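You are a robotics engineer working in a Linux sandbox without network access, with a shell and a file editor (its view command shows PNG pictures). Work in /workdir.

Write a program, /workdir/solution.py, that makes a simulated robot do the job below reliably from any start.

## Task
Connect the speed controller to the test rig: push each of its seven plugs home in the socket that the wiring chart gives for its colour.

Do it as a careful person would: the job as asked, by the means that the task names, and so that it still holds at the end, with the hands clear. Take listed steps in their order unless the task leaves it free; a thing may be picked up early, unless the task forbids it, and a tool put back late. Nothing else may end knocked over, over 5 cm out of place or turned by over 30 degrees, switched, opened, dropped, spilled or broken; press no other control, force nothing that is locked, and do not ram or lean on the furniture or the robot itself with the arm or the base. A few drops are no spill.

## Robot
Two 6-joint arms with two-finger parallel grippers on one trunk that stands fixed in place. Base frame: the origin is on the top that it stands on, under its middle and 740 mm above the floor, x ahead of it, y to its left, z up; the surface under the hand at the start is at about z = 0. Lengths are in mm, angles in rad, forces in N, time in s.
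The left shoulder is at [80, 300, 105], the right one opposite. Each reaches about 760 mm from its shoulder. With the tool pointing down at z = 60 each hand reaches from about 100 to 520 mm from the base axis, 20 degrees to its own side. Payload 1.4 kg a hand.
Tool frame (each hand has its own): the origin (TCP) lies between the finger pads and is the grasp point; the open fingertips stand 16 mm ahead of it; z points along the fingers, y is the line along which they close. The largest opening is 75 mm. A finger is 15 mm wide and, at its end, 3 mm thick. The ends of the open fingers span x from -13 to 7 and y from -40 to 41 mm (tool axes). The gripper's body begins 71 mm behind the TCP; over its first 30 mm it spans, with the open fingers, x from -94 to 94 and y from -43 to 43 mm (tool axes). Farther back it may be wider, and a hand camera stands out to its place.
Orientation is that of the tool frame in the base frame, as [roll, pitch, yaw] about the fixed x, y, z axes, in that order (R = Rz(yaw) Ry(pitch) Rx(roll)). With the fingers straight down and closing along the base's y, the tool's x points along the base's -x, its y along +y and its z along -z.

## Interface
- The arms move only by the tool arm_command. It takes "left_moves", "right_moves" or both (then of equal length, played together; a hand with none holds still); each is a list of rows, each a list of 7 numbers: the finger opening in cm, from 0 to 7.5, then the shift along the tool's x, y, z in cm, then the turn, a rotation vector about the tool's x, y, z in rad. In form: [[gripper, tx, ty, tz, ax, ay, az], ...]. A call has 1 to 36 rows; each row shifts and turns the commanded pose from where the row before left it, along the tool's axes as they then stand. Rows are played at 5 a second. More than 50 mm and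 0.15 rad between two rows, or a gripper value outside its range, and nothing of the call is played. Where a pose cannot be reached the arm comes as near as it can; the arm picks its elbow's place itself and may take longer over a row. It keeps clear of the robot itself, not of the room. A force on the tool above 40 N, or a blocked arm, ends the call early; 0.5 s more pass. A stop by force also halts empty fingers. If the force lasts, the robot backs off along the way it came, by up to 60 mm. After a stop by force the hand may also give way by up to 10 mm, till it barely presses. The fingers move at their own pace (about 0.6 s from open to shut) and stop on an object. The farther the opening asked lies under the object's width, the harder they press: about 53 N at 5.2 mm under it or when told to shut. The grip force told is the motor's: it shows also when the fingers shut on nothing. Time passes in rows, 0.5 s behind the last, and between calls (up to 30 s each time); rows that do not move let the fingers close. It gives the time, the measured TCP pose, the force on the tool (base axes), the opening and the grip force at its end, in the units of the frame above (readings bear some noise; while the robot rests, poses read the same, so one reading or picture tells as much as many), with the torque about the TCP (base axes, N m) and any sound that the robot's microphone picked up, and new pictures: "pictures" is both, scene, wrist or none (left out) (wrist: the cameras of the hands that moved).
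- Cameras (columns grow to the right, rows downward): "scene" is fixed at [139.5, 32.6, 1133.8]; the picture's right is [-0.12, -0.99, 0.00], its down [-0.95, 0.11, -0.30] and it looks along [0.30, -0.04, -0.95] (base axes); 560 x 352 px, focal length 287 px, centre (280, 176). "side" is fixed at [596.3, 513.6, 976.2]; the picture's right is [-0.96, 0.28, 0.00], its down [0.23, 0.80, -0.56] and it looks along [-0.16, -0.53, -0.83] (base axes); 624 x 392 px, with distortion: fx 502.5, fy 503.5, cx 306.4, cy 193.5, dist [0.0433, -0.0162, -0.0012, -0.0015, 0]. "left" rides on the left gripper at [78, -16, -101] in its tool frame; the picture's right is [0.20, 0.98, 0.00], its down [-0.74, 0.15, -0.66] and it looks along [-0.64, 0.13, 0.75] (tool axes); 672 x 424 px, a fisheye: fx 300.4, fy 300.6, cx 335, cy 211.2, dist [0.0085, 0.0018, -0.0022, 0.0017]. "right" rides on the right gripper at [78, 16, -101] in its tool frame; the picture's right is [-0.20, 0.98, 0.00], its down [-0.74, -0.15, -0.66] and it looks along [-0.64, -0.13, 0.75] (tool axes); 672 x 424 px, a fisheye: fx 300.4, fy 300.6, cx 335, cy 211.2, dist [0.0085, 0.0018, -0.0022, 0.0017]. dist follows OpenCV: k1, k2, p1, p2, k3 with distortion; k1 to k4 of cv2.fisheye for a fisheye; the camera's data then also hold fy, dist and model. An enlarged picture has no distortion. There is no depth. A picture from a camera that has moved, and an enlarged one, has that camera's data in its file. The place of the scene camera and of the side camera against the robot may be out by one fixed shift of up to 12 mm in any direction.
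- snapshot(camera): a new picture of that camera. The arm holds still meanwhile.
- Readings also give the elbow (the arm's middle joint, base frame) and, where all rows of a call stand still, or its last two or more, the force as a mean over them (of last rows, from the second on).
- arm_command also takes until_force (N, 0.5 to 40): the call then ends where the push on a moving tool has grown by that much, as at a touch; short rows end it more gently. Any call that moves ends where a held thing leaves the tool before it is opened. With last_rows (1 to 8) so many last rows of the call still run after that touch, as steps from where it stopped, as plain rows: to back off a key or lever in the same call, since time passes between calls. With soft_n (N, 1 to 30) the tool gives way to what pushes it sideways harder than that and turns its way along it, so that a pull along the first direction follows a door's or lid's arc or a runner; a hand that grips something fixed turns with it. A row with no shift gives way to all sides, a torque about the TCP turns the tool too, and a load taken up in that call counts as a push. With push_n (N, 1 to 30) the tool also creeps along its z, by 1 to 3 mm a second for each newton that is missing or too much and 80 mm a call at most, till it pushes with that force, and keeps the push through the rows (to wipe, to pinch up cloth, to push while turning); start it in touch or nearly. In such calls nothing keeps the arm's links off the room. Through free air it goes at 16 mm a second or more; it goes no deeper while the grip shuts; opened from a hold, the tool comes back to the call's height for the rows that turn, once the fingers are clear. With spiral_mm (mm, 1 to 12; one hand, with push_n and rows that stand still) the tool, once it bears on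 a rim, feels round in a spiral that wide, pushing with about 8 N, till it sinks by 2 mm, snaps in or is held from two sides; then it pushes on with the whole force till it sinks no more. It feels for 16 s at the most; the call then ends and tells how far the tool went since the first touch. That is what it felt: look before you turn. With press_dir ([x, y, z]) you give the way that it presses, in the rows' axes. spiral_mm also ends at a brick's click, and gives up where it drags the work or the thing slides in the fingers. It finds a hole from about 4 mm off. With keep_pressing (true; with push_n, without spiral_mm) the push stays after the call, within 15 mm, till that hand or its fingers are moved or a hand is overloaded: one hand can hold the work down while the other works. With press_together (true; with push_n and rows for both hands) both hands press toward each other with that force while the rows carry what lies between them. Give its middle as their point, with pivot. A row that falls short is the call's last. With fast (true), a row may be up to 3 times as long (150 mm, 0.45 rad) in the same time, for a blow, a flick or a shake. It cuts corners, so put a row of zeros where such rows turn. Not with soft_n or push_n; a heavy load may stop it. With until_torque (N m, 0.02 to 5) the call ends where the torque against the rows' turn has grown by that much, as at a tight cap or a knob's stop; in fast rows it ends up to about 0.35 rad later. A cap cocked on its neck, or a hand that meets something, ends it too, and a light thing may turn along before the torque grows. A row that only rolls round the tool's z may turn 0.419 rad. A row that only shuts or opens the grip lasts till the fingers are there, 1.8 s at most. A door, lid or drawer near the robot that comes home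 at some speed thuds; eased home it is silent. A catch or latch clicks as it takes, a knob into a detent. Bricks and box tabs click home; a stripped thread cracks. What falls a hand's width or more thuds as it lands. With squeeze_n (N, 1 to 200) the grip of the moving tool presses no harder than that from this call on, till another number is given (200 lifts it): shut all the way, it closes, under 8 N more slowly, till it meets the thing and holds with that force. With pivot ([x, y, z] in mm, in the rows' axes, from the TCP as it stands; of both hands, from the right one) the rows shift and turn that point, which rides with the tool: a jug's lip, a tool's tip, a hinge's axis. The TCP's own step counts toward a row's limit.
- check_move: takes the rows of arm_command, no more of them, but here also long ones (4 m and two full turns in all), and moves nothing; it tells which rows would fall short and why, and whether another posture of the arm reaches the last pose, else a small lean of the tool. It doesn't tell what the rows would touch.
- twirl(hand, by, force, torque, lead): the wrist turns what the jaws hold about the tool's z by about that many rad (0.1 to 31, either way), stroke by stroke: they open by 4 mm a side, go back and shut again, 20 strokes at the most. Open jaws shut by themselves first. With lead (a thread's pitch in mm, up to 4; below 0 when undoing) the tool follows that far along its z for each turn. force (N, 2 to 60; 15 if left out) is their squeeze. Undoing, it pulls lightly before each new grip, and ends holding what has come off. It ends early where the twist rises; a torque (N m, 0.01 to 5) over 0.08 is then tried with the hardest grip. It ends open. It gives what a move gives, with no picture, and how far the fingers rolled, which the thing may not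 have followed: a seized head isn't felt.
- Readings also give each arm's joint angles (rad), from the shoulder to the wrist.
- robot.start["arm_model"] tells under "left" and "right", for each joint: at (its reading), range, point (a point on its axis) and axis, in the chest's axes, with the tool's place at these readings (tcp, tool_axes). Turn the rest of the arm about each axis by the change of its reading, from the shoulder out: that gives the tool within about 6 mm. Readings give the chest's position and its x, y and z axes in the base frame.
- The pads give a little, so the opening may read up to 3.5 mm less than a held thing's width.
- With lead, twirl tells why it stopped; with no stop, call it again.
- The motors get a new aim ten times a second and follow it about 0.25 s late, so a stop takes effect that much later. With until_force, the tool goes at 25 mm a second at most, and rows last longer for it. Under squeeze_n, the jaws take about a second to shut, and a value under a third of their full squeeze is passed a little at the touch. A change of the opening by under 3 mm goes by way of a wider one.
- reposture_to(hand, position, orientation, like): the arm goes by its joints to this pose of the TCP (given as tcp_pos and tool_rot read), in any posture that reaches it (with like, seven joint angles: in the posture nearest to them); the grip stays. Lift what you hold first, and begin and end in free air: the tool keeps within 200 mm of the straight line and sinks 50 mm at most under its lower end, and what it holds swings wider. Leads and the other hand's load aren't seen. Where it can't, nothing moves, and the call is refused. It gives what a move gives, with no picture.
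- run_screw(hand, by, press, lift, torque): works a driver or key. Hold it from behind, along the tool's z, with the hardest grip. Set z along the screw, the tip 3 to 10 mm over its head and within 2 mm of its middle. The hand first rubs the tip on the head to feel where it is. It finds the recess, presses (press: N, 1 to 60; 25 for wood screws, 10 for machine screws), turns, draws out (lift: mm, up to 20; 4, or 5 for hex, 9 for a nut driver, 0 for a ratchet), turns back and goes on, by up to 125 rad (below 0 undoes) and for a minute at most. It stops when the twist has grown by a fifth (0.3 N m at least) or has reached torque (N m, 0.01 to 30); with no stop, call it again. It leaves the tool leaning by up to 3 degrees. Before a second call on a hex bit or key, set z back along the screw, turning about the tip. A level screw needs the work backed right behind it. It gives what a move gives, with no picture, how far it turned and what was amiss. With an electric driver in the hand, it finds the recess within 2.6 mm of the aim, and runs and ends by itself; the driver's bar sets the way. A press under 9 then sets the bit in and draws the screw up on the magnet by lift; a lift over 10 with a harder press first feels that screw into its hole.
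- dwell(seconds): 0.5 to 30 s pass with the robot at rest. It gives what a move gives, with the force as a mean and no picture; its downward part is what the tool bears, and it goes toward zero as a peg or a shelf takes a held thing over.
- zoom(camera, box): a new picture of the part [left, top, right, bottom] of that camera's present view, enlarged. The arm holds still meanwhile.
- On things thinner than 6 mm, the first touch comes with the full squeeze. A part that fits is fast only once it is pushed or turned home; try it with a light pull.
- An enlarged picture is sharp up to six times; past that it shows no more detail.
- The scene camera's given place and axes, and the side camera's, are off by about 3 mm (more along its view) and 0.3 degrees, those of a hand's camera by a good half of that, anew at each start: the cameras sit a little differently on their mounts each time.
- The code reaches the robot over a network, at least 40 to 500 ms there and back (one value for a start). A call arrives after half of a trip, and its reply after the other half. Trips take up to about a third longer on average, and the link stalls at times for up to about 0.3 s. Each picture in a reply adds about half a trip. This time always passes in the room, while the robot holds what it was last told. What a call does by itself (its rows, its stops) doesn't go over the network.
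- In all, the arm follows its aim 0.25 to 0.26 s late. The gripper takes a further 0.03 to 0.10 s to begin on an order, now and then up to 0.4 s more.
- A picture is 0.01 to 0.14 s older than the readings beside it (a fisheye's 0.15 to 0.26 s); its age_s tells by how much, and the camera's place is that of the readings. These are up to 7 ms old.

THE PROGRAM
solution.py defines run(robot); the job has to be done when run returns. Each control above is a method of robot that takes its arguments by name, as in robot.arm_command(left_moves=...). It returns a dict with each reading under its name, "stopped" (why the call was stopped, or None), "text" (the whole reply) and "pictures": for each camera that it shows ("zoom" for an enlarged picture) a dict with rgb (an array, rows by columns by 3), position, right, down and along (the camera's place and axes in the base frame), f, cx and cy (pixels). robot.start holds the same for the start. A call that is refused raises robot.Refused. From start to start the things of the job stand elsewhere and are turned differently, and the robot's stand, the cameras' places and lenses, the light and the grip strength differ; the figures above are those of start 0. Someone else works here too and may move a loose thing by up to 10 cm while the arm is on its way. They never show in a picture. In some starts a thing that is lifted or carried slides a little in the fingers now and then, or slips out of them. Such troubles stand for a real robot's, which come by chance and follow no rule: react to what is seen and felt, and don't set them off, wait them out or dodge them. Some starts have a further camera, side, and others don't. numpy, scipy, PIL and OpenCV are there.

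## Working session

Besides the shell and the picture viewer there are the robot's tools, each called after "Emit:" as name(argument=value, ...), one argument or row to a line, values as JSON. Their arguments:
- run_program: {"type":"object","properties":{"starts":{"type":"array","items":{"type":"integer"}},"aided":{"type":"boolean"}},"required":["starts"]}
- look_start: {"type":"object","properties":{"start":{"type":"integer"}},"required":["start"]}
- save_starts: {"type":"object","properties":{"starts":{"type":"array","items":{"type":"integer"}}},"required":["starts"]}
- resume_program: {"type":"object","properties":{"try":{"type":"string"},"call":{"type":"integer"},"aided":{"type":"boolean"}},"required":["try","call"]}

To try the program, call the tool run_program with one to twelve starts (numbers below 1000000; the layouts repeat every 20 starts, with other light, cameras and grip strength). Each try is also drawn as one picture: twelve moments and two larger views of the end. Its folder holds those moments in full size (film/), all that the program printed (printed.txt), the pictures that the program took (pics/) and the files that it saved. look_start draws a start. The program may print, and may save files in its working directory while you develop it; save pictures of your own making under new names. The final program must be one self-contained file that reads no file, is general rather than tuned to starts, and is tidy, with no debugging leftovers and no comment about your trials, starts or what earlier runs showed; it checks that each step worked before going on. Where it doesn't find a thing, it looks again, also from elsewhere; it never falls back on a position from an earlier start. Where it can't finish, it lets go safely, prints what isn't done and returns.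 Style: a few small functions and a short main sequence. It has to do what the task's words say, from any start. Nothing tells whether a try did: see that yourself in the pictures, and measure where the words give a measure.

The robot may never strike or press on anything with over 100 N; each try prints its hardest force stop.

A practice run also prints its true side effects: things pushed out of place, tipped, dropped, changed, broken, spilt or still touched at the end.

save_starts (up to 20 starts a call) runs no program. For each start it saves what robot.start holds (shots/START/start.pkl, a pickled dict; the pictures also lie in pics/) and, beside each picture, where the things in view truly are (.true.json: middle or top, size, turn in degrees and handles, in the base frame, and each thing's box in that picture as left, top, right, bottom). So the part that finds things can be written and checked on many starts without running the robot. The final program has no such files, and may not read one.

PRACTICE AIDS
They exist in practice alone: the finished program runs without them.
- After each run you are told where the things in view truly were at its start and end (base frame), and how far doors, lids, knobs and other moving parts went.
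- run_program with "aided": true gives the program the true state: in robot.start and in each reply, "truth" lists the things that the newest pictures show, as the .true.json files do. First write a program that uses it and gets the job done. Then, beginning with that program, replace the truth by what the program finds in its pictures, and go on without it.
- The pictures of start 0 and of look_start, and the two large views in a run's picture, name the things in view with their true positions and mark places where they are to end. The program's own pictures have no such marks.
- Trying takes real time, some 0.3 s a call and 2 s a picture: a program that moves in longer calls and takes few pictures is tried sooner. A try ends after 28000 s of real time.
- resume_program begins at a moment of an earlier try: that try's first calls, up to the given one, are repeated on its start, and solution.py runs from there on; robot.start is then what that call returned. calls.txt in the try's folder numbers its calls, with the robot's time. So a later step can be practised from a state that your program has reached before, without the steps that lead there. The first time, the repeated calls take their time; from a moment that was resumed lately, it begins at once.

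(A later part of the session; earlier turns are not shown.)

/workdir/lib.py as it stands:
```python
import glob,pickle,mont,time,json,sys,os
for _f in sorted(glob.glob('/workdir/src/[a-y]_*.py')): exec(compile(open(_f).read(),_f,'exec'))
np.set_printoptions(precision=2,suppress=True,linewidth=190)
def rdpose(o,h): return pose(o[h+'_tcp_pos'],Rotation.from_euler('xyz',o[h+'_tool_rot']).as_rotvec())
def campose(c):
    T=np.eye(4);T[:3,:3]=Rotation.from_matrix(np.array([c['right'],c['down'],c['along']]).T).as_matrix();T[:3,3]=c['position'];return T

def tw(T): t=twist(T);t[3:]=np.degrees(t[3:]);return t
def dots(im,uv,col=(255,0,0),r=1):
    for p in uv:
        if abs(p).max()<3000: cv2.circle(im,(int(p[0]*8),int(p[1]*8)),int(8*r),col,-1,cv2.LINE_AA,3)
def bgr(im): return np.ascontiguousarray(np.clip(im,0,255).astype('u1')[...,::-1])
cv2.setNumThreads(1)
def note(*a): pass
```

Emit:
run_program(
  starts=[22,27,28,31,25,33,34,35,36,37,38,39],
)

```text
start 22: the program ran to its end; ended at 493 s after 257 calls; force stops 0; side effects: none; picture: runs/013_start22/film.png
truly, at the start (base frame, mm): green loom lead middle [326.0, -43.0, 4.0]; green loom plug middle [371.0, 41.0, 8.0], turned -3.0 degrees; purple loom lead middle [337.0, -98.0, 4.0]; purple loom plug middle [441.0, -76.0, 8.0], turned 0.0 degrees; yellow loom lead middle [297.0, -112.0, 4.0]; yellow loom plug middle [429.0, -180.0, 8.0], turned -85.0 degrees; orange loom lead middle [281.0, -142.0, 4.0]; orange loom plug middle [426.0, -225.0, 8.0], turned -85.0 degrees; blue loom lead middle [308.0, 205.0, 4.0]; blue loom plug middle [355.0, 140.0, 8.0], turned -179.0 degrees; red loom lead middle [317.0, 240.0, 4.0]; red loom plug middle [409.0, 184.0, 8.0], turned -180.0 degrees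; white loom lead middle [276.0, 268.0, 4.0]; white loom plug middle [423.0, 311.0, 8.0], turned -98.0 degrees; scrap tray middle [335.0, 530.0, 13.0], turned -93.0 degrees; brass thumb nut middle [285.0, 712.0, 110.0], turned -90.0 degrees
truly, at the end (base frame, mm): green loom lead middle [358.0, -33.0, 14.0]; green loom plug middle [483.0, -5.0, 38.0], turned -90.0 degrees; purple loom lead middle [342.0, -107.0, 9.0]; purple loom plug middle [483.0, -155.0, 38.0], turned -90.0 degrees; yellow loom lead middle [335.0, -75.0, 14.0]; yellow loom plug middle [483.0, -80.0, 38.0], turned -90.0 degrees; orange loom lead middle [349.0, 35.0, 12.0]; orange loom plug middle [483.0, 145.0, 38.0], turned -90.0 degrees; blue loom lead middle [347.0, 209.0, 15.0]; blue loom plug middle [483.0, 220.0, 38.0], turned -90.0 degrees; red loom lead middle [351.0, 160.0, 10.0]; red loom plug middle [483.0, 70.0, 38.0], turned -90.0 degrees; white loom lead middle [316.0, 255.0, 11.0]; white loom plug middle [483.0, 295.0, 38.0], turned -90.0 degrees; scrap tray middle [335.0, 530.0, 13.0], turned -93.0 degrees; brass thumb nut middle [285.0, 712.0, 110.0], turned -90.0 degrees
All seven plugs are home.
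elbow room 20 gb(r)brp(y)pwyoo cpu 74 s, robot 493 s, calls 257, pictures 72

start 27: the program ran to its end; ended at 601 s after 363 calls; force stops 0; side effects: none; picture: runs/013_start27/film.png
truly, at the start (base frame, mm): green loom lead middle [332.0, -34.0, 4.0]; green loom plug middle [362.0, 58.0, 8.0], turned 8.0 degrees; purple loom lead middle [350.0, -84.0, 4.0]; purple loom plug middle [453.0, -42.0, 8.0], turned 5.0 degrees; yellow loom lead middle [304.0, -104.0, 4.0]; yellow loom plug middle [444.0, -150.0, 8.0], turned -84.0 degrees; orange loom lead middle [246.0, -138.0, 4.0]; orange loom plug middle [369.0, -199.0, 8.0], turned -83.0 degrees; blue loom lead middle [305.0, 196.0, 4.0]; blue loom plug middle [329.0, 119.0, 8.0], turned 175.0 degrees; red loom lead middle [309.0, 240.0, 4.0]; red loom plug middle [391.0, 182.0, 8.0], turned 176.0 degrees; white loom lead middle [278.0, 271.0, 4.0]; white loom plug middle [427.0, 328.0, 8.0], turned -93.0 degrees; scrap tray middle [335.0, 530.0, 13.0], turned -93.0 degrees; brass thumb nut middle [285.0, 712.0, 110.0], turned -90.0 degrees
truly, at the end (base frame, mm): green loom lead middle [358.0, -33.0, 14.0]; green loom plug middle [483.0, -5.0, 38.0], turned -90.0 degrees; purple loom lead middle [345.0, -104.0, 10.0]; purple loom plug middle [483.0, -155.0, 38.0], turned -90.0 degrees; yellow loom lead middle [333.0, -74.0, 12.0]; yellow loom plug middle [483.0, -80.0, 38.0], turned -90.0 degrees; orange loom lead middle [348.0, 36.0, 11.0]; orange loom plug middle [483.0, 145.0, 38.0], turned -90.0 degrees; blue loom lead middle [346.0, 209.0, 15.0]; blue loom plug middle [483.0, 220.0, 38.0], turned -90.0 degrees; red loom lead middle [357.0, 160.0, 11.0]; red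 loom plug middle [483.0, 70.0, 38.0], turned -90.0 degrees; white loom lead middle [315.0, 255.0, 11.0]; white loom plug middle [483.0, 295.0, 38.0], turned -90.0 degrees; scrap tray middle [335.0, 530.0, 13.0], turned -93.0 degrees; brass thumb nut middle [285.0, 712.0, 110.0], turned -90.0 degrees
orange plug: the fingers did not close on the plug alone
orange plug: the fingers did not close on the plug alone
orange plug: the fingers did not close on the plug alone
All seven plugs are home.
elbow room 26 b(r)bp(y)pgrywoooo cpu 86 s, robot 601 s, calls 363, pictures 99

start 28: the program ran to its end; ended at 578 s after 299 calls; force stops 0; side effects: none; picture: runs/013_start28/film.png
truly, at the start (base frame, mm): green loom lead middle [307.0, -53.0, 4.0]; green loom plug middle [341.0, 23.0, 8.0], turned -3.0 degrees; purple loom lead middle [328.0, -74.0, 4.0]; purple loom plug middle [416.0, -1.0, 8.0], turned -1.0 degrees; yellow loom lead middle [303.0, -102.0, 4.0]; yellow loom plug middle [442.0, -140.0, 8.0], turned -83.0 degrees; orange loom lead middle [259.0, -144.0, 4.0]; orange loom plug middle [390.0, -226.0, 8.0], turned -84.0 degrees; blue loom lead middle [325.0, 194.0, 4.0]; blue loom plug middle [367.0, 116.0, 8.0], turned 173.0 degrees; red loom lead middle [303.0, 253.0, 4.0]; red loom plug middle [390.0, 219.0, 8.0], turned 179.0 degrees; white loom lead middle [272.0, 274.0, 4.0]; white loom plug middle [416.0, 338.0, 8.0], turned -92.0 degrees; scrap tray middle [335.0, 530.0, 13.0], turned -93.0 degrees; brass thumb nut middle [285.0, 712.0, 110.0], turned -90.0 degrees
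truly, at the end (base frame, mm): green loom lead middle [360.0, -33.0, 14.0]; green loom plug middle [483.0, -5.0, 38.0], turned -90.0 degrees; purple loom lead middle [329.0, -105.0, 12.0]; purple loom plug middle [483.0, -155.0, 38.0], turned -90.0 degrees; yellow loom lead middle [331.0, -74.0, 15.0]; yellow loom plug middle [483.0, -80.0, 38.0], turned -90.0 degrees; orange loom lead middle [349.0, 35.0, 12.0]; orange loom plug middle [483.0, 145.0, 38.0], turned -90.0 degrees; blue loom lead middle [347.0, 208.0, 13.0]; blue loom plug middle [483.0, 220.0, 38.0], turned -90.0 degrees; red loom lead middle [355.0, 159.0, 12.0]; red loom plug middle [483.0, 70.0, 38.0], turned -90.0 degrees; white loom lead middle [315.0, 255.0, 11.0]; white loom plug middle [483.0, 295.0, 38.0], turned -89.0 degrees; scrap tray middle [335.0, 530.0, 13.0], turned -93.0 degrees; brass thumb nut middle [285.0, 712.0, 110.0], turned -90.0 degrees
All seven plugs are home.
elbow room 40 b(r)bp(y)pgrywoo cpu 72 s, robot 577 s, calls 299, pictures 80

start 31: the program ran to its end; ended at 479 s after 279 calls; force stops 0; side effects: none; picture: runs/013_start31/film.png
truly, at the start (base frame, mm): green loom lead middle [321.0, -101.0, 4.0]; green loom plug middle [370.0, -25.0, 8.0], turned -4.0 degrees; purple loom lead middle [305.0, -149.0, 4.0]; purple loom plug middle [379.0, -113.0, 8.0], turned 8.0 degrees; yellow loom lead middle [262.0, -162.0, 4.0]; yellow loom plug middle [374.0, -223.0, 8.0], turned -92.0 degrees; orange loom lead middle [291.0, -193.0, 6.0]; orange loom plug middle [437.0, -297.0, 8.0], turned -94.0 degrees; blue loom lead middle [317.0, 135.0, 4.0]; blue loom plug middle [345.0, 45.0, 8.0], turned -179.0 degrees; red loom lead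 middle [342.0, 178.0, 4.0]; red loom plug middle [450.0, 116.0, 8.0], turned 177.0 degrees; white loom lead middle [290.0, 218.0, 4.0]; white loom plug middle [446.0, 267.0, 8.0], turned -97.0 degrees; scrap tray middle [335.0, 480.0, 13.0], turned -93.0 degrees; brass thumb nut middle [285.0, 662.0, 110.0], turned -90.0 degrees
truly, at the end (base frame, mm): green loom lead middle [359.0, -83.0, 13.0]; green loom plug middle [483.0, -55.0, 38.0], turned -90.0 degrees; purple loom lead middle [331.0, -157.0, 11.0]; purple loom plug middle [483.0, -205.0, 38.0], turned -89.0 degrees; yellow loom lead middle [339.0, -119.0, 11.0]; yellow loom plug middle [483.0, -130.0, 38.0], turned -91.0 degrees; orange loom lead middle [350.0, -15.0, 12.0]; orange loom plug middle [483.0, 95.0, 38.0], turned -90.0 degrees; blue loom lead middle [346.0, 159.0, 15.0]; blue loom plug middle [483.0, 170.0, 38.0], turned -91.0 degrees; red loom lead middle [350.0, 109.0, 9.0]; red loom plug middle [483.0, 20.0, 38.0], turned -91.0 degrees; white loom lead middle [314.0, 205.0, 11.0]; white loom plug middle [483.0, 245.0, 38.0], turned -90.0 degrees; scrap tray middle [335.0, 480.0, 13.0], turned -93.0 degrees; brass thumb nut middle [285.0, 662.0, 110.0], turned -90.0 degrees
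All seven plugs are home.
elbow room 92 brp(y)pgywoo cpu 68 s, robot 479 s, calls 279, pictures 77

start 25: the program ran to its end; ended at 743 s after 351 calls; force stops 1, the hardest at 44 N; side effects: none; picture: runs/013_start25/film.png
truly, at the start (base frame, mm): green loom lead middle [225.0, -83.0, 4.0]; green loom plug middle [257.0, 11.0, 8.0], turned -4.0 degrees; purple loom lead middle [212.0, -151.0, 4.0]; purple loom plug middle [297.0, -123.0, 8.0], turned 4.0 degrees; yellow loom lead middle [192.0, -160.0, 4.0]; yellow loom plug middle [325.0, -227.0, 8.0], turned -91.0 degrees; orange loom lead middle [161.0, -190.0, 4.0]; orange loom plug middle [296.0, -265.0, 8.0], turned -89.0 degrees; blue loom lead middle [209.0, 153.0, 4.0]; blue loom plug middle [247.0, 85.0, 8.0], turned 175.0 degrees; red loom lead middle [210.0, 197.0, 4.0]; red loom plug middle [293.0, 151.0, 8.0], turned 174.0 degrees; white loom lead middle [186.0, 231.0, 4.0]; white loom plug middle [332.0, 326.0, 8.0], turned -91.0 degrees; scrap tray middle [235.0, 480.0, 13.0], turned -93.0 degrees; motor leaflet middle [489.0, 700.0, 133.0], turned -90.0 degrees
truly, at the end (base frame, mm): green loom lead middle [257.0, -83.0, 14.0]; green loom plug middle [383.0, -55.0, 38.0], turned -90.0 degrees; purple loom lead middle [232.0, -156.0, 11.0]; purple loom plug middle [383.0, -205.0, 38.0], turned -90.0 degrees; yellow loom lead middle [197.0, -173.0, 7.0]; yellow loom plug middle [300.0, -291.0, 9.0], turned -88.0 degrees; orange loom lead middle [164.0, -190.0, 4.0]; orange loom plug middle [301.0, -267.0, 8.0], turned -91.0 degrees; blue loom lead middle [247.0, 159.0, 15.0]; blue loom plug middle [383.0, 170.0, 38.0], turned -90.0 degrees; red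 loom lead middle [251.0, 109.0, 11.0]; red loom plug middle [383.0, 20.0, 38.0], turned -90.0 degrees; white loom lead middle [214.0, 204.0, 11.0]; white loom plug middle [383.0, 245.0, 38.0], turned -90.0 degrees; scrap tray middle [235.0, 480.0, 13.0], turned -93.0 degrees; brass thumb nut middle [185.0, 662.0, 110.0], turned -90.0 degrees
yellow plug: the right arm was stopped: stopped in row 19 (right hand): the force on the tool changed by as much as was asked; the commanded pose now lies on the row's line, as far along as the tool got
yellow plug: it is no longer where it was
yellow plug: it is no longer where it was
orange plug: the fingers did not close on the plug alone
orange plug: the hand cannot get at it
orange plug: the hand cannot get at it
yellow plug: the right arm was stopped: stopped in row 2 (right hand): the force on the tool passed its limit at 44 N (the readings are from after the stop); the commanded pose is now the measured one
yellow plug: the hand cannot get at it
yellow plug: the hand cannot get at it
orange plug: the hand cannot get at it
orange plug: the hand cannot get at it
orange plug: the hand cannot get at it
yellow plug: the hand cannot get at it
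yellow plug: the hand cannot get at it
yellow plug: the hand cannot get at it
orange plug: the hand cannot get at it
orange plug: the hand cannot get at it
orange plug: the hand cannot get at it
yellow plug: the hand cannot get at it
yellow plug: the hand cannot get at it
yellow plug: the hand cannot get at it
orange plug: the hand cannot get at it
orange plug: the hand cannot get at it
orange plug: the hand cannot get at it
Not connected: orange, yellow
elbow room 73 gb(r)brp(y)pyywoooyyyoooyyyoooyyyooo cpu 230 s, robot 743 s, calls 351, pictures 107

start 33: the program ran to its end; ended at 512 s after 268 calls; force stops 0; side effects: none; picture: runs/013_start33/film.png
truly, at the start (base frame, mm): green loom lead middle [332.0, -89.0, 4.0]; green loom plug middle [385.0, -2.0, 8.0], turned -8.0 degrees; purple loom lead middle [308.0, -146.0, 4.0]; purple loom plug middle [396.0, -105.0, 8.0], turned -6.0 degrees; yellow loom lead middle [291.0, -160.0, 4.0]; yellow loom plug middle [424.0, -223.0, 8.0], turned -85.0 degrees; orange loom lead middle [255.0, -193.0, 4.0]; orange loom plug middle [383.0, -279.0, 8.0], turned -94.0 degrees; blue loom lead middle [326.0, 145.0, 4.0]; blue loom plug middle [388.0, 71.0, 8.0], turned -179.0 degrees; red loom lead middle [307.0, 197.0, 4.0]; red loom plug middle [390.0, 152.0, 8.0], turned 176.0 degrees; white loom lead middle [265.0, 220.0, 4.0]; white loom plug middle [405.0, 279.0, 8.0], turned -84.0 degrees; scrap tray middle [335.0, 480.0, 13.0], turned -93.0 degrees; brass thumb nut middle [285.0, 662.0, 110.0], turned -90.0 degrees
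truly, at the end (base frame, mm): green loom lead middle [358.0, -83.0, 14.0]; green loom plug middle [483.0, -55.0, 38.0], turned -90.0 degrees; purple loom lead middle [330.0, -156.0, 12.0]; purple loom plug middle [483.0, -205.0, 38.0], turned -90.0 degrees; yellow loom lead middle [330.0, -123.0, 15.0]; yellow loom plug middle [483.0, -130.0, 38.0], turned -90.0 degrees; orange loom lead middle [350.0, -16.0, 12.0]; orange loom plug middle [483.0, 95.0, 38.0], turned -89.0 degrees; blue loom lead middle [347.0, 157.0, 12.0]; blue loom plug middle [483.0, 170.0, 38.0], turned -90.0 degrees; red loom lead middle [355.0, 110.0, 13.0]; red loom plug middle [483.0, 20.0, 38.0], turned -90.0 degrees; white loom lead middle [317.0, 206.0, 11.0]; white loom plug middle [483.0, 245.0, 38.0], turned -90.0 degrees; scrap tray middle [335.0, 480.0, 13.0], turned -93.0 degrees; brass thumb nut middle [285.0, 662.0, 110.0], turned -90.0 degrees
All seven plugs are home.
elbow room 76 b(r)bp(y)pgrywoo cpu 75 s, robot 512 s, calls 268, pictures 76

start 34: the program ran to its end; ended at 515 s after 306 calls; force stops 0; side effects: none; picture: runs/013_start34/film.png
truly, at the start (base frame, mm): green loom lead middle [319.0, -107.0, 4.0]; green loom plug middle [376.0, -40.0, 8.0], turned -6.0 degrees; purple loom lead middle [324.0, -140.0, 4.0]; purple loom plug middle [420.0, -97.0, 8.0], turned -2.0 degrees; yellow loom lead middle [264.0, -164.0, 4.0]; yellow loom plug middle [375.0, -228.0, 8.0], turned -89.0 degrees; orange loom lead middle [271.0, -188.0, 4.0]; orange loom plug middle [419.0, -274.0, 8.0], turned -94.0 degrees; blue loom lead middle [326.0, 137.0, 4.0]; blue loom plug middle [377.0, 52.0, 8.0], turned -174.0 degrees; red loom lead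 middle [317.0, 194.0, 4.0]; red loom plug middle [411.0, 146.0, 8.0], turned 178.0 degrees; white loom lead middle [262.0, 234.0, 4.0]; white loom plug middle [393.0, 324.0, 8.0], turned -97.0 degrees; scrap tray middle [335.0, 480.0, 13.0], turned -93.0 degrees; brass thumb nut middle [285.0, 662.0, 110.0], turned -90.0 degrees
truly, at the end (base frame, mm): green loom lead middle [359.0, -83.0, 14.0]; green loom plug middle [483.0, -55.0, 38.0], turned -90.0 degrees; purple loom lead middle [329.0, -155.0, 11.0]; purple loom plug middle [483.0, -205.0, 38.0], turned -90.0 degrees; yellow loom lead middle [334.0, -125.0, 15.0]; yellow loom plug middle [483.0, -130.0, 38.0], turned -90.0 degrees; orange loom lead middle [345.0, -8.0, 11.0]; orange loom plug middle [481.0, 96.0, 38.0], turned -96.0 degrees; blue loom lead middle [346.0, 158.0, 13.0]; blue loom plug middle [483.0, 170.0, 38.0], turned -90.0 degrees; red loom lead middle [354.0, 110.0, 12.0]; red loom plug middle [483.0, 20.0, 38.0], turned -90.0 degrees; white loom lead middle [314.0, 205.0, 10.0]; white loom plug middle [483.0, 245.0, 38.0], turned -90.0 degrees; scrap tray middle [335.0, 480.0, 13.0], turned -93.0 degrees; brass thumb nut middle [285.0, 662.0, 110.0], turned -90.0 degrees
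Not connected: orange
elbow room 53 b(r)bpgryow cpu 87 s, robot 515 s, calls 306, pictures 89

start 35: the program ran to its end; ended at 552 s after 263 calls; force stops 0; side effects: none; picture: runs/013_start35/film.png
truly, at the start (base frame, mm): green loom lead middle [314.0, -97.0, 4.0]; green loom plug middle [339.0, -15.0, 8.0], turned 3.0 degrees; purple loom lead middle [338.0, -137.0, 4.0]; purple loom plug middle [440.0, -92.0, 8.0], turned 0.0 degrees; yellow loom lead middle [287.0, -162.0, 4.0]; yellow loom plug middle [416.0, -226.0, 8.0], turned -89.0 degrees; orange loom lead middle [258.0, -191.0, 4.0]; orange loom plug middle [389.0, -265.0, 8.0], turned -84.0 degrees; blue loom lead middle [322.0, 148.0, 4.0]; blue loom plug middle [374.0, 75.0, 8.0], turned -179.0 degrees; red loom lead middle [293.0, 201.0, 4.0]; red loom plug middle [382.0, 163.0, 8.0], turned -174.0 degrees; white loom lead middle [273.0, 219.0, 4.0]; white loom plug middle [419.0, 273.0, 8.0], turned -89.0 degrees; scrap tray middle [335.0, 480.0, 13.0], turned -93.0 degrees; motor leaflet middle [589.0, 700.0, 133.0], turned -90.0 degrees
truly, at the end (base frame, mm): green loom lead middle [359.0, -83.0, 14.0]; green loom plug middle [483.0, -55.0, 38.0], turned -90.0 degrees; purple loom lead middle [330.0, -155.0, 11.0]; purple loom plug middle [483.0, -205.0, 38.0], turned -89.0 degrees; yellow loom lead middle [332.0, -124.0, 15.0]; yellow loom plug middle [483.0, -130.0, 38.0], turned -90.0 degrees; orange loom lead middle [349.0, -15.0, 12.0]; orange loom plug middle [483.0, 95.0, 38.0], turned -89.0 degrees; blue loom lead middle [347.0, 158.0, 12.0]; blue loom plug middle [483.0, 170.0, 38.0], turned -90.0 degrees; red loom lead middle [355.0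, 110.0, 12.0]; red loom plug middle [483.0, 20.0, 38.0], turned -90.0 degrees; white loom lead middle [317.0, 206.0, 11.0]; white loom plug middle [483.0, 245.0, 38.0], turned -90.0 degrees; scrap tray middle [335.0, 480.0, 13.0], turned -93.0 degrees
All seven plugs are home.
elbow room 97 b(r)bp(y)pgrywoo cpu 74 s, robot 551 s, calls 263, pictures 72

start 36: the program ran to its end; ended at 547 s after 311 calls; force stops 0; side effects: none; picture: runs/013_start36/film.png
truly, at the start (base frame, mm): green loom lead middle [312.0, -103.0, 4.0]; green loom plug middle [353.0, -27.0, 8.0], turned -4.0 degrees; purple loom lead middle [328.0, -149.0, 4.0]; purple loom plug middle [430.0, -123.0, 8.0], turned -2.0 degrees; yellow loom lead middle [267.0, -159.0, 4.0]; yellow loom plug middle [385.0, -218.0, 8.0], turned -94.0 degrees; orange loom lead middle [252.0, -191.0, 4.0]; orange loom plug middle [379.0, -271.0, 8.0], turned -91.0 degrees; blue loom lead middle [319.0, 138.0, 4.0]; blue loom plug middle [356.0, 51.0, 8.0], turned 180.0 degrees; red loom lead middle [303.0, 196.0, 4.0]; red loom plug middle [399.0, 149.0, 8.0], turned -173.0 degrees; white loom lead middle [267.0, 232.0, 4.0]; white loom plug middle [402.0, 319.0, 8.0], turned -98.0 degrees; scrap tray middle [335.0, 480.0, 13.0], turned -93.0 degrees; brass thumb nut middle [285.0, 662.0, 110.0], turned -90.0 degrees
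truly, at the end (base frame, mm): green loom lead middle [360.0, -83.0, 14.0]; green loom plug middle [483.0, -55.0, 38.0], turned -90.0 degrees; purple loom lead middle [338.0, -157.0, 9.0]; purple loom plug middle [483.0, -205.0, 38.0], turned -90.0 degrees; yellow loom lead middle [334.0, -125.0, 15.0]; yellow loom plug middle [483.0, -130.0, 38.0], turned -90.0 degrees; orange loom lead middle [351.0, -15.0, 12.0]; orange loom plug middle [483.0, 95.0, 38.0], turned -90.0 degrees; blue loom lead middle [346.0, 158.0, 13.0]; blue loom plug middle [483.0, 170.0, 38.0], turned -90.0 degrees; red loom lead middle [354.0, 110.0, 12.0]; red loom plug middle [483.0, 20.0, 38.0], turned -90.0 degrees; white loom lead middle [314.0, 205.0, 11.0]; white loom plug middle [483.0, 245.0, 38.0], turned -90.0 degrees; scrap tray middle [335.0, 480.0, 13.0], turned -93.0 degrees; brass thumb nut middle [285.0, 662.0, 110.0], turned -90.0 degrees
All seven plugs are home.
elbow room 82 b(r)bgrp(y)pyoow cpu 78 s, robot 547 s, calls 311, pictures 85

start 37: the program ran to its end; ended at 509 s after 267 calls; force stops 0; side effects: none; picture: runs/013_start37/film.png
truly, at the start (base frame, mm): green loom lead middle [304.0, -99.0, 4.0]; green loom plug middle [332.0, -19.0, 8.0], turned -7.0 degrees; purple loom lead middle [341.0, -129.0, 4.0]; purple loom plug middle [444.0, -77.0, 8.0], turned 4.0 degrees; yellow loom lead middle [290.0, -155.0, 4.0]; yellow loom plug middle [423.0, -199.0, 8.0], turned -85.0 degrees; orange loom lead middle [257.0, -193.0, 4.0]; orange loom plug middle [387.0, -284.0, 8.0], turned -96.0 degrees; blue loom lead middle [329.0, 149.0, 4.0]; blue loom plug middle [384.0, 79.0, 8.0], turned 177.0 degrees; red loom lead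 middle [345.0, 189.0, 4.0]; red loom plug middle [454.0, 148.0, 8.0], turned 174.0 degrees; white loom lead middle [295.0, 226.0, 4.0]; white loom plug middle [447.0, 305.0, 8.0], turned -95.0 degrees; scrap tray middle [335.0, 480.0, 13.0], turned -93.0 degrees; brass thumb nut middle [285.0, 662.0, 110.0], turned -90.0 degrees
truly, at the end (base frame, mm): green loom lead middle [359.0, -83.0, 14.0]; green loom plug middle [483.0, -55.0, 38.0], turned -90.0 degrees; purple loom lead middle [330.0, -155.0, 11.0]; purple loom plug middle [483.0, -205.0, 38.0], turned -89.0 degrees; yellow loom lead middle [332.0, -124.0, 14.0]; yellow loom plug middle [483.0, -130.0, 38.0], turned -90.0 degrees; orange loom lead middle [349.0, -15.0, 12.0]; orange loom plug middle [483.0, 95.0, 38.0], turned -90.0 degrees; blue loom lead middle [347.0, 158.0, 13.0]; blue loom plug middle [483.0, 170.0, 38.0], turned -90.0 degrees; red loom lead middle [355.0, 109.0, 12.0]; red loom plug middle [483.0, 20.0, 38.0], turned -90.0 degrees; white loom lead middle [314.0, 205.0, 11.0]; white loom plug middle [483.0, 245.0, 38.0], turned -90.0 degrees; scrap tray middle [335.0, 480.0, 13.0], turned -93.0 degrees; brass thumb nut middle [285.0, 662.0, 110.0], turned -90.0 degrees
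All seven plugs are home.
elbow room 90 b(r)bp(y)pgrywoo cpu 74 s, robot 509 s, calls 267, pictures 76

start 38: the program ran to its end; ended at 548 s after 308 calls; force stops 0; side effects: none; picture: runs/013_start38/film.png
truly, at the start (base frame, mm): green loom lead middle [327.0, -101.0, 4.0]; green loom plug middle [374.0, -26.0, 8.0], turned 5.0 degrees; purple loom lead middle [332.0, -138.0, 4.0]; purple loom plug middle [433.0, -94.0, 8.0], turned -2.0 degrees; yellow loom lead middle [306.0, -149.0, 4.0]; yellow loom plug middle [447.0, -192.0, 8.0], turned -94.0 degrees; orange loom lead middle [256.0, -192.0, 4.0]; orange loom plug middle [385.0, -274.0, 8.0], turned -91.0 degrees; blue loom lead middle [330.0, 135.0, 4.0]; blue loom plug middle [383.0, 48.0, 8.0], turned -174.0 degrees; red loom lead middle [341.0, 185.0, 4.0]; red loom plug middle [455.0, 134.0, 8.0], turned -179.0 degrees; white loom lead middle [266.0, 233.0, 4.0]; white loom plug middle [400.0, 329.0, 8.0], turned -91.0 degrees; scrap tray middle [335.0, 480.0, 13.0], turned -93.0 degrees; brass thumb nut middle [285.0, 662.0, 110.0], turned -90.0 degrees
truly, at the end (base frame, mm): green loom lead middle [360.0, -83.0, 14.0]; green loom plug middle [483.0, -55.0, 38.0], turned -90.0 degrees; purple loom lead middle [330.0, -156.0, 11.0]; purple loom plug middle [483.0, -205.0, 38.0], turned -90.0 degrees; yellow loom lead middle [332.0, -125.0, 15.0]; yellow loom plug middle [483.0, -130.0, 38.0], turned -90.0 degrees; orange loom lead middle [350.0, -15.0, 12.0]; orange loom plug middle [483.0, 95.0, 38.0], turned -89.0 degrees; blue loom lead middle [346.0, 158.0, 13.0]; blue loom plug middle [483.0, 170.0, 38.0], turned -90.0 degrees; red loom lead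 middle [354.0, 109.0, 11.0]; red loom plug middle [483.0, 20.0, 38.0], turned -90.0 degrees; white loom lead middle [314.0, 205.0, 10.0]; white loom plug middle [483.0, 245.0, 38.0], turned -90.0 degrees; scrap tray middle [335.0, 480.0, 13.0], turned -93.0 degrees; brass thumb nut middle [285.0, 662.0, 110.0], turned -90.0 degrees
orange plug: it does not go home
All seven plugs are home.
elbow room 86 b(r)bp(y)pgryooow cpu 87 s, robot 548 s, calls 308, pictures 87

start 39: the program ran to its end; ended at 862 s after 440 calls; force stops 0; side effects: none; picture: runs/013_start39/film.png
truly, at the start (base frame, mm): green loom lead middle [319.0, -143.0, 4.0]; green loom plug middle [360.0, -58.0, 8.0], turned -7.0 degrees; purple loom lead middle [345.0, -170.0, 4.0]; purple loom plug middle [453.0, -104.0, 8.0], turned -7.0 degrees; yellow loom lead middle [299.0, -211.0, 4.0]; yellow loom plug middle [434.0, -282.0, 8.0], turned -94.0 degrees; orange loom lead middle [261.0, -249.0, 4.0]; orange loom plug middle [386.0, -356.0, 8.0], turned -87.0 degrees; blue loom lead middle [314.0, 110.0, 4.0]; blue loom plug middle [373.0, 53.0, 8.0], turned -177.0 degrees; red loom lead middle [318.0, 145.0, 4.0]; red loom plug middle [413.0, 102.0, 8.0], turned 175.0 degrees; white loom lead middle [253.0, 178.0, 4.0]; white loom plug middle [384.0, 256.0, 8.0], turned -91.0 degrees; scrap tray middle [335.0, 430.0, 13.0], turned -93.0 degrees; brass thumb nut middle [285.0, 612.0, 110.0], turned -90.0 degrees
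truly, at the end (base frame, mm): green loom lead middle [358.0, -133.0, 14.0]; green loom plug middle [483.0, -105.0, 38.0], turned -90.0 degrees; purple loom lead middle [330.0, -205.0, 11.0]; purple loom plug middle [483.0, -255.0, 38.0], turned -90.0 degrees; yellow loom lead middle [332.0, -174.0, 14.0]; yellow loom plug middle [483.0, -180.0, 38.0], turned -90.0 degrees; orange loom lead middle [346.0, -63.0, 12.0]; orange loom plug middle [483.0, 45.0, 38.0], turned -90.0 degrees; blue loom lead middle [347.0, 108.0, 13.0]; blue loom plug middle [483.0, 120.0, 38.0], turned -90.0 degrees; red loom lead middle [348.0, 149.0, 17.0]; red loom plug middle [472.0, 150.0, 16.0], turned -173.0 degrees; white loom lead middle [316.0, 155.0, 10.0]; white loom plug middle [482.0, 195.0, 38.0], turned -90.0 degrees; scrap tray middle [335.0, 430.0, 13.0], turned -93.0 degrees; brass thumb nut middle [285.0, 612.0, 110.0], turned -90.0 degrees
red plug: it is no longer where it was
red plug: it is no longer where it was
red plug: it is no longer where it was
white plug: it does not sit well in the fingers
white plug: it does not sit well in the fingers
white plug: it does not sit well in the fingers
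red plug: the socket is not to be seen
red plug: it is no longer where it was
red plug: it is no longer where it was
white plug: it is no longer where it was
white plug: it is no longer where it was
red plug: the hand cannot get at it
red plug: the hand cannot get at it
red plug: the hand cannot get at it
red plug: the hand cannot get at it
red plug: the hand cannot get at it
red plug: the hand cannot get at it
red plug: the hand cannot get at it
red plug: the hand cannot get at it
red plug: the hand cannot get at it
red plug: the hand cannot get at it
red plug: the hand cannot get at it
Not connected: red
elbow room 113 p(y)pgb(r)brrrywwworrrwwwrrrrrrrrrrr cpu 203 s, robot 862 s, calls 440, pictures 130
```

```bash
cd /workdir && f(){ grep -v -E "rig \[|  see " runs/$1/notes.txt | cut -c1-170; }; f 013_start25 | awk '/== purple subject yellow/,0' | head -48; echo; f 013_start34 | awk '/== orange/,0' | head -50
```

```text
== purple subject yellow right blockers ['yellow']
    spot [ -75 -340    8] wish [ -70.2 -247.6] room [[29.7 31.9 34.3 38.4]]
    plug [122] 0.71 [ 0.   0.8  0.   0.2  0.5 -1.8] opening 29
    closed 20.3 [-0.6  0.7  0.6 -0.2 -0.1 -0. ]
  *[127] 266s stopped in row 19 (right hand): the force on the tool changed by as much as was asked; the commanded pose now lies on the row's line, as far along as the to
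!! yellow the right arm was stopped: stopped in row 19 (right hand): the force on the tool changed by as much as was asked; the commanded pose now lies on the row's line,
== purple subject purple right blockers []
    plug [136] 0.71 [ 2.1  0.8 -0.1  0.2  0.6 -0.3] opening 36
    closed 19.9 [ 0.5  1.9  0.5 -0.4 -0.2  0.2]
    carried [ 0.9 -0.2  0.1] gap 19.9
    in hand [140] 0.82/0.76 [ 0.1 -0.4  1.5  0.7] gap 19.9
    in hand [144] 0.83/0.93 [-0.7 -0.3  1.8  1.1] gap 19.9
    tip [-13.7  -0.2  -0.3] 2
    press -10 (1, 2, 2) tip [-8.2 -1.3 -0.2] [-2.2 -0.1 -1.1]
    press -6 (3, 4, 5, 6, 6) tip [-3.6 -1.9  0.6] [-3.2 -0.2 -0.3]
  *[150] 315s  heard: snap
    press 0 (15.0, 15.0, 0) tip [ 1.  -1.1 -0.3] [-2.2 -0.2 -2. ]
    press 1.0 (-4.0, -4.0) tip [-0.6  0.8 -1.1] [3.3 0.1 0.7]
    press 1.0 (0, 0) tip [ 0.7 -0.8 -0.7] [-1.4 -1.1  0.3]
== yellow subject yellow right blockers []
!! yellow it is no longer where it was
== yellow subject yellow right blockers []
!! yellow it is no longer where it was
== white subject white left blockers []
    plug [180] 1.08 [ 0.7  0.2 -0.2 -0.2 -0.3  0.1] opening 36
    closed 19.8 [ 0.5 -0.3 -0.4 -0.2 -0.3 -0.3]
    carried [1.  0.3 0.9] gap 19.9
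    in hand [184] 1.07/0.72 [0.5 0.1 1.  1. ] gap 19.9
    in hand [188] 1.08/0.87 [-0.1  0.   1.1  1.1] gap 19.9
    tip [-13.   -0.2   0.8] 4
    press -10 (1, 2, 2) tip [-9.2  0.4  0.1] [-0.6  0.2 -2.5]
    press -6 (3, 4, 5, 6, 6) tip [-3.7  1.4  0.9] [-7.1  0.1 -0.6]
  *[196] 418s  heard: snap
    press 0 (15.0, 15.0, 0) tip [ 0.5  0.4 -0.3] [-0.8  0.4 -2. ]
    press 0.5 (-4.0, -4.0) tip [-0.7 -1.1 -0.9] [ 4.3 -0.7  0.3]
    press 0.5 (0, 0) tip [ 0.6  0.5 -0.3] [ 0.7 -0.2  0.8]
== orange subject orange right blockers []
    plug [206] 0.67 [ 1.  -2.7  0.   0.2  0.4 -0.3] opening 29
    closed 21.8 [-2.2  1.8  1.9  0.2 -1.  -0.6]
!! orange the fingers did not close on the plug alone
== orange subject orange right blockers []
!! orange the hand cannot get at it
== orange subject orange right blockers []
!! orange the hand cannot get at it
== yellow subject yellow right blockers []
    plug [229] 0.45 [ 1.  -1.4  0.1  0.  -0.1 -9.1] opening 29
  *[232] 490s stopped in row 2 (right hand): the force on the tool passed its limit at 44 N (the readings are from after the stop); the commanded pose is now the measured
!! yellow the right arm was stopped: stopped in row 2 (right hand): the force on the tool passed its limit at 44 N (the readings are from after the stop); the commanded p

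== orange subject orange right blockers []
    plug [178] 0.59 [-0.6  0.1 -0.2  0.1  0.2 -2.1] opening 36
    closed 19.9 [1.9 0.3 0.1 0.1 0.3 0.3]
    carried [-2.4 -3.3 -2. ] gap 19.9
    in hand [185] 1.01/0.85 [ 1.3 -0.   1.6  1.1] gap 19.9
    in hand [189] 1.03/0.87 [0.6 0.1 1.8 1.2] gap 19.9
    tip [-14.3   1.7  -0.4] 4
    press -10 (1, 2, 2) tip [-11.   -2.1  -2.4] [-5.6 -3.9 -1.3]
    press -6 (3, 4, 5, 6, 6) tip [-8.9 -3.8 -1.5] [-7.1 -0.5  0.6]
    press -18 (-4.0, 0, 0) tip [-19.2  -3.3  -6.4] [0.9 0.3 0. ]
    in hand [201] 0.99/0.83 [ 1.2 -0.   1.7  1.1] gap 19.9
    in hand [204] 1.01/0.85 [0.6 0.1 1.8 1.2] gap 19.9
    tip [-13.9   0.2  -0.2] 1
    press -10 (1, 2, 2) tip [-8.3 -0.2  0.2] [-5.9 -3.8 -0.6]
    press -6 (3, 4, 5, 6, 6) tip [-3.  -1.5  1.1] [-4.9  0.4  1.4]
  *[209] 358s  heard: snap
    press 0 (15.0, 15.0, 0) tip [0.4 2.4 0.9] [0.2 1.3 2.9]
    press 0.4 (-4.0, -4.0) tip [-2.8  5.6  0.4] [4.2 1.8 1.8]
    press 0.4 (0, 0) tip [1.  1.6 1. ] [-1.7 -1.3 -1.7]
== white subject white left blockers []
    plug [219] 1.12 [ 3.1  1.1  0.2 -0.1 -0.4  0.1] opening 36
    closed 20.2 [-0.9 -0.5  0.1  0.2 -0.2 -0. ]
    carried [ 0.3 -0.1  0.9] gap 20.2
    in hand [226] 1.15/0.80 [-1.   0.8  0.3  1.4] gap 20.2
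    in hand [230] 1.15/0.87 [-2.3  0.5  1.   1.2] gap 20.2
    tip [-14.3   0.2  -0.6] 4
    press -10 (1, 2, 2) tip [-7.6  1.2  0.4] [-2.4  0.2 -0.4]
    press -6 (3, 4, 5, 6, 6) tip [-3.   1.9  1.1] [-6.6 -0.6 -0.6]
  *[238] 398s  heard: snap
    press 0 (15.0, 15.0, 0) tip [1.3 1.5 0.3] [ 2.3 -0.6  0.3]
    press 1.3 (-4.0, -4.0) tip [ 0.  -0.7 -0.2] [ 4.5 -0.1 -0.3]
    press 1.3 (0, 0) tip [ 1.4 -0.1  0.5] [ 1.6 -1.2  0.3]
  check [246] purple 0.72/1.00 [-0.2 -0.   0. ]
  check [248] yellow 0.99/1.00 [-0.2  0.3  0. ]
  check [250] green 0.61/1.00 [-0.6 -0.2  0. ]
  check [253] red 0.83/0.96 [-0.5  0.1 -0. ]
  check [255] orange 0.98/0.56 None
  check [257] orange 0.99/0.47 None
  check [259] blue 0.79/0.96 [-0.1  0.   0. ]
  check [261] white 1.00/1.00 [-0.2  0.1 -0. ]
```

```bash
cd /workdir && python dv.py 013_start25 3 480 119-134 160-162 && cp v/a.png v/b.png && python dv.py 013_start34 3 480 204-205 255-257 270-272
```

```text
(no output)
```

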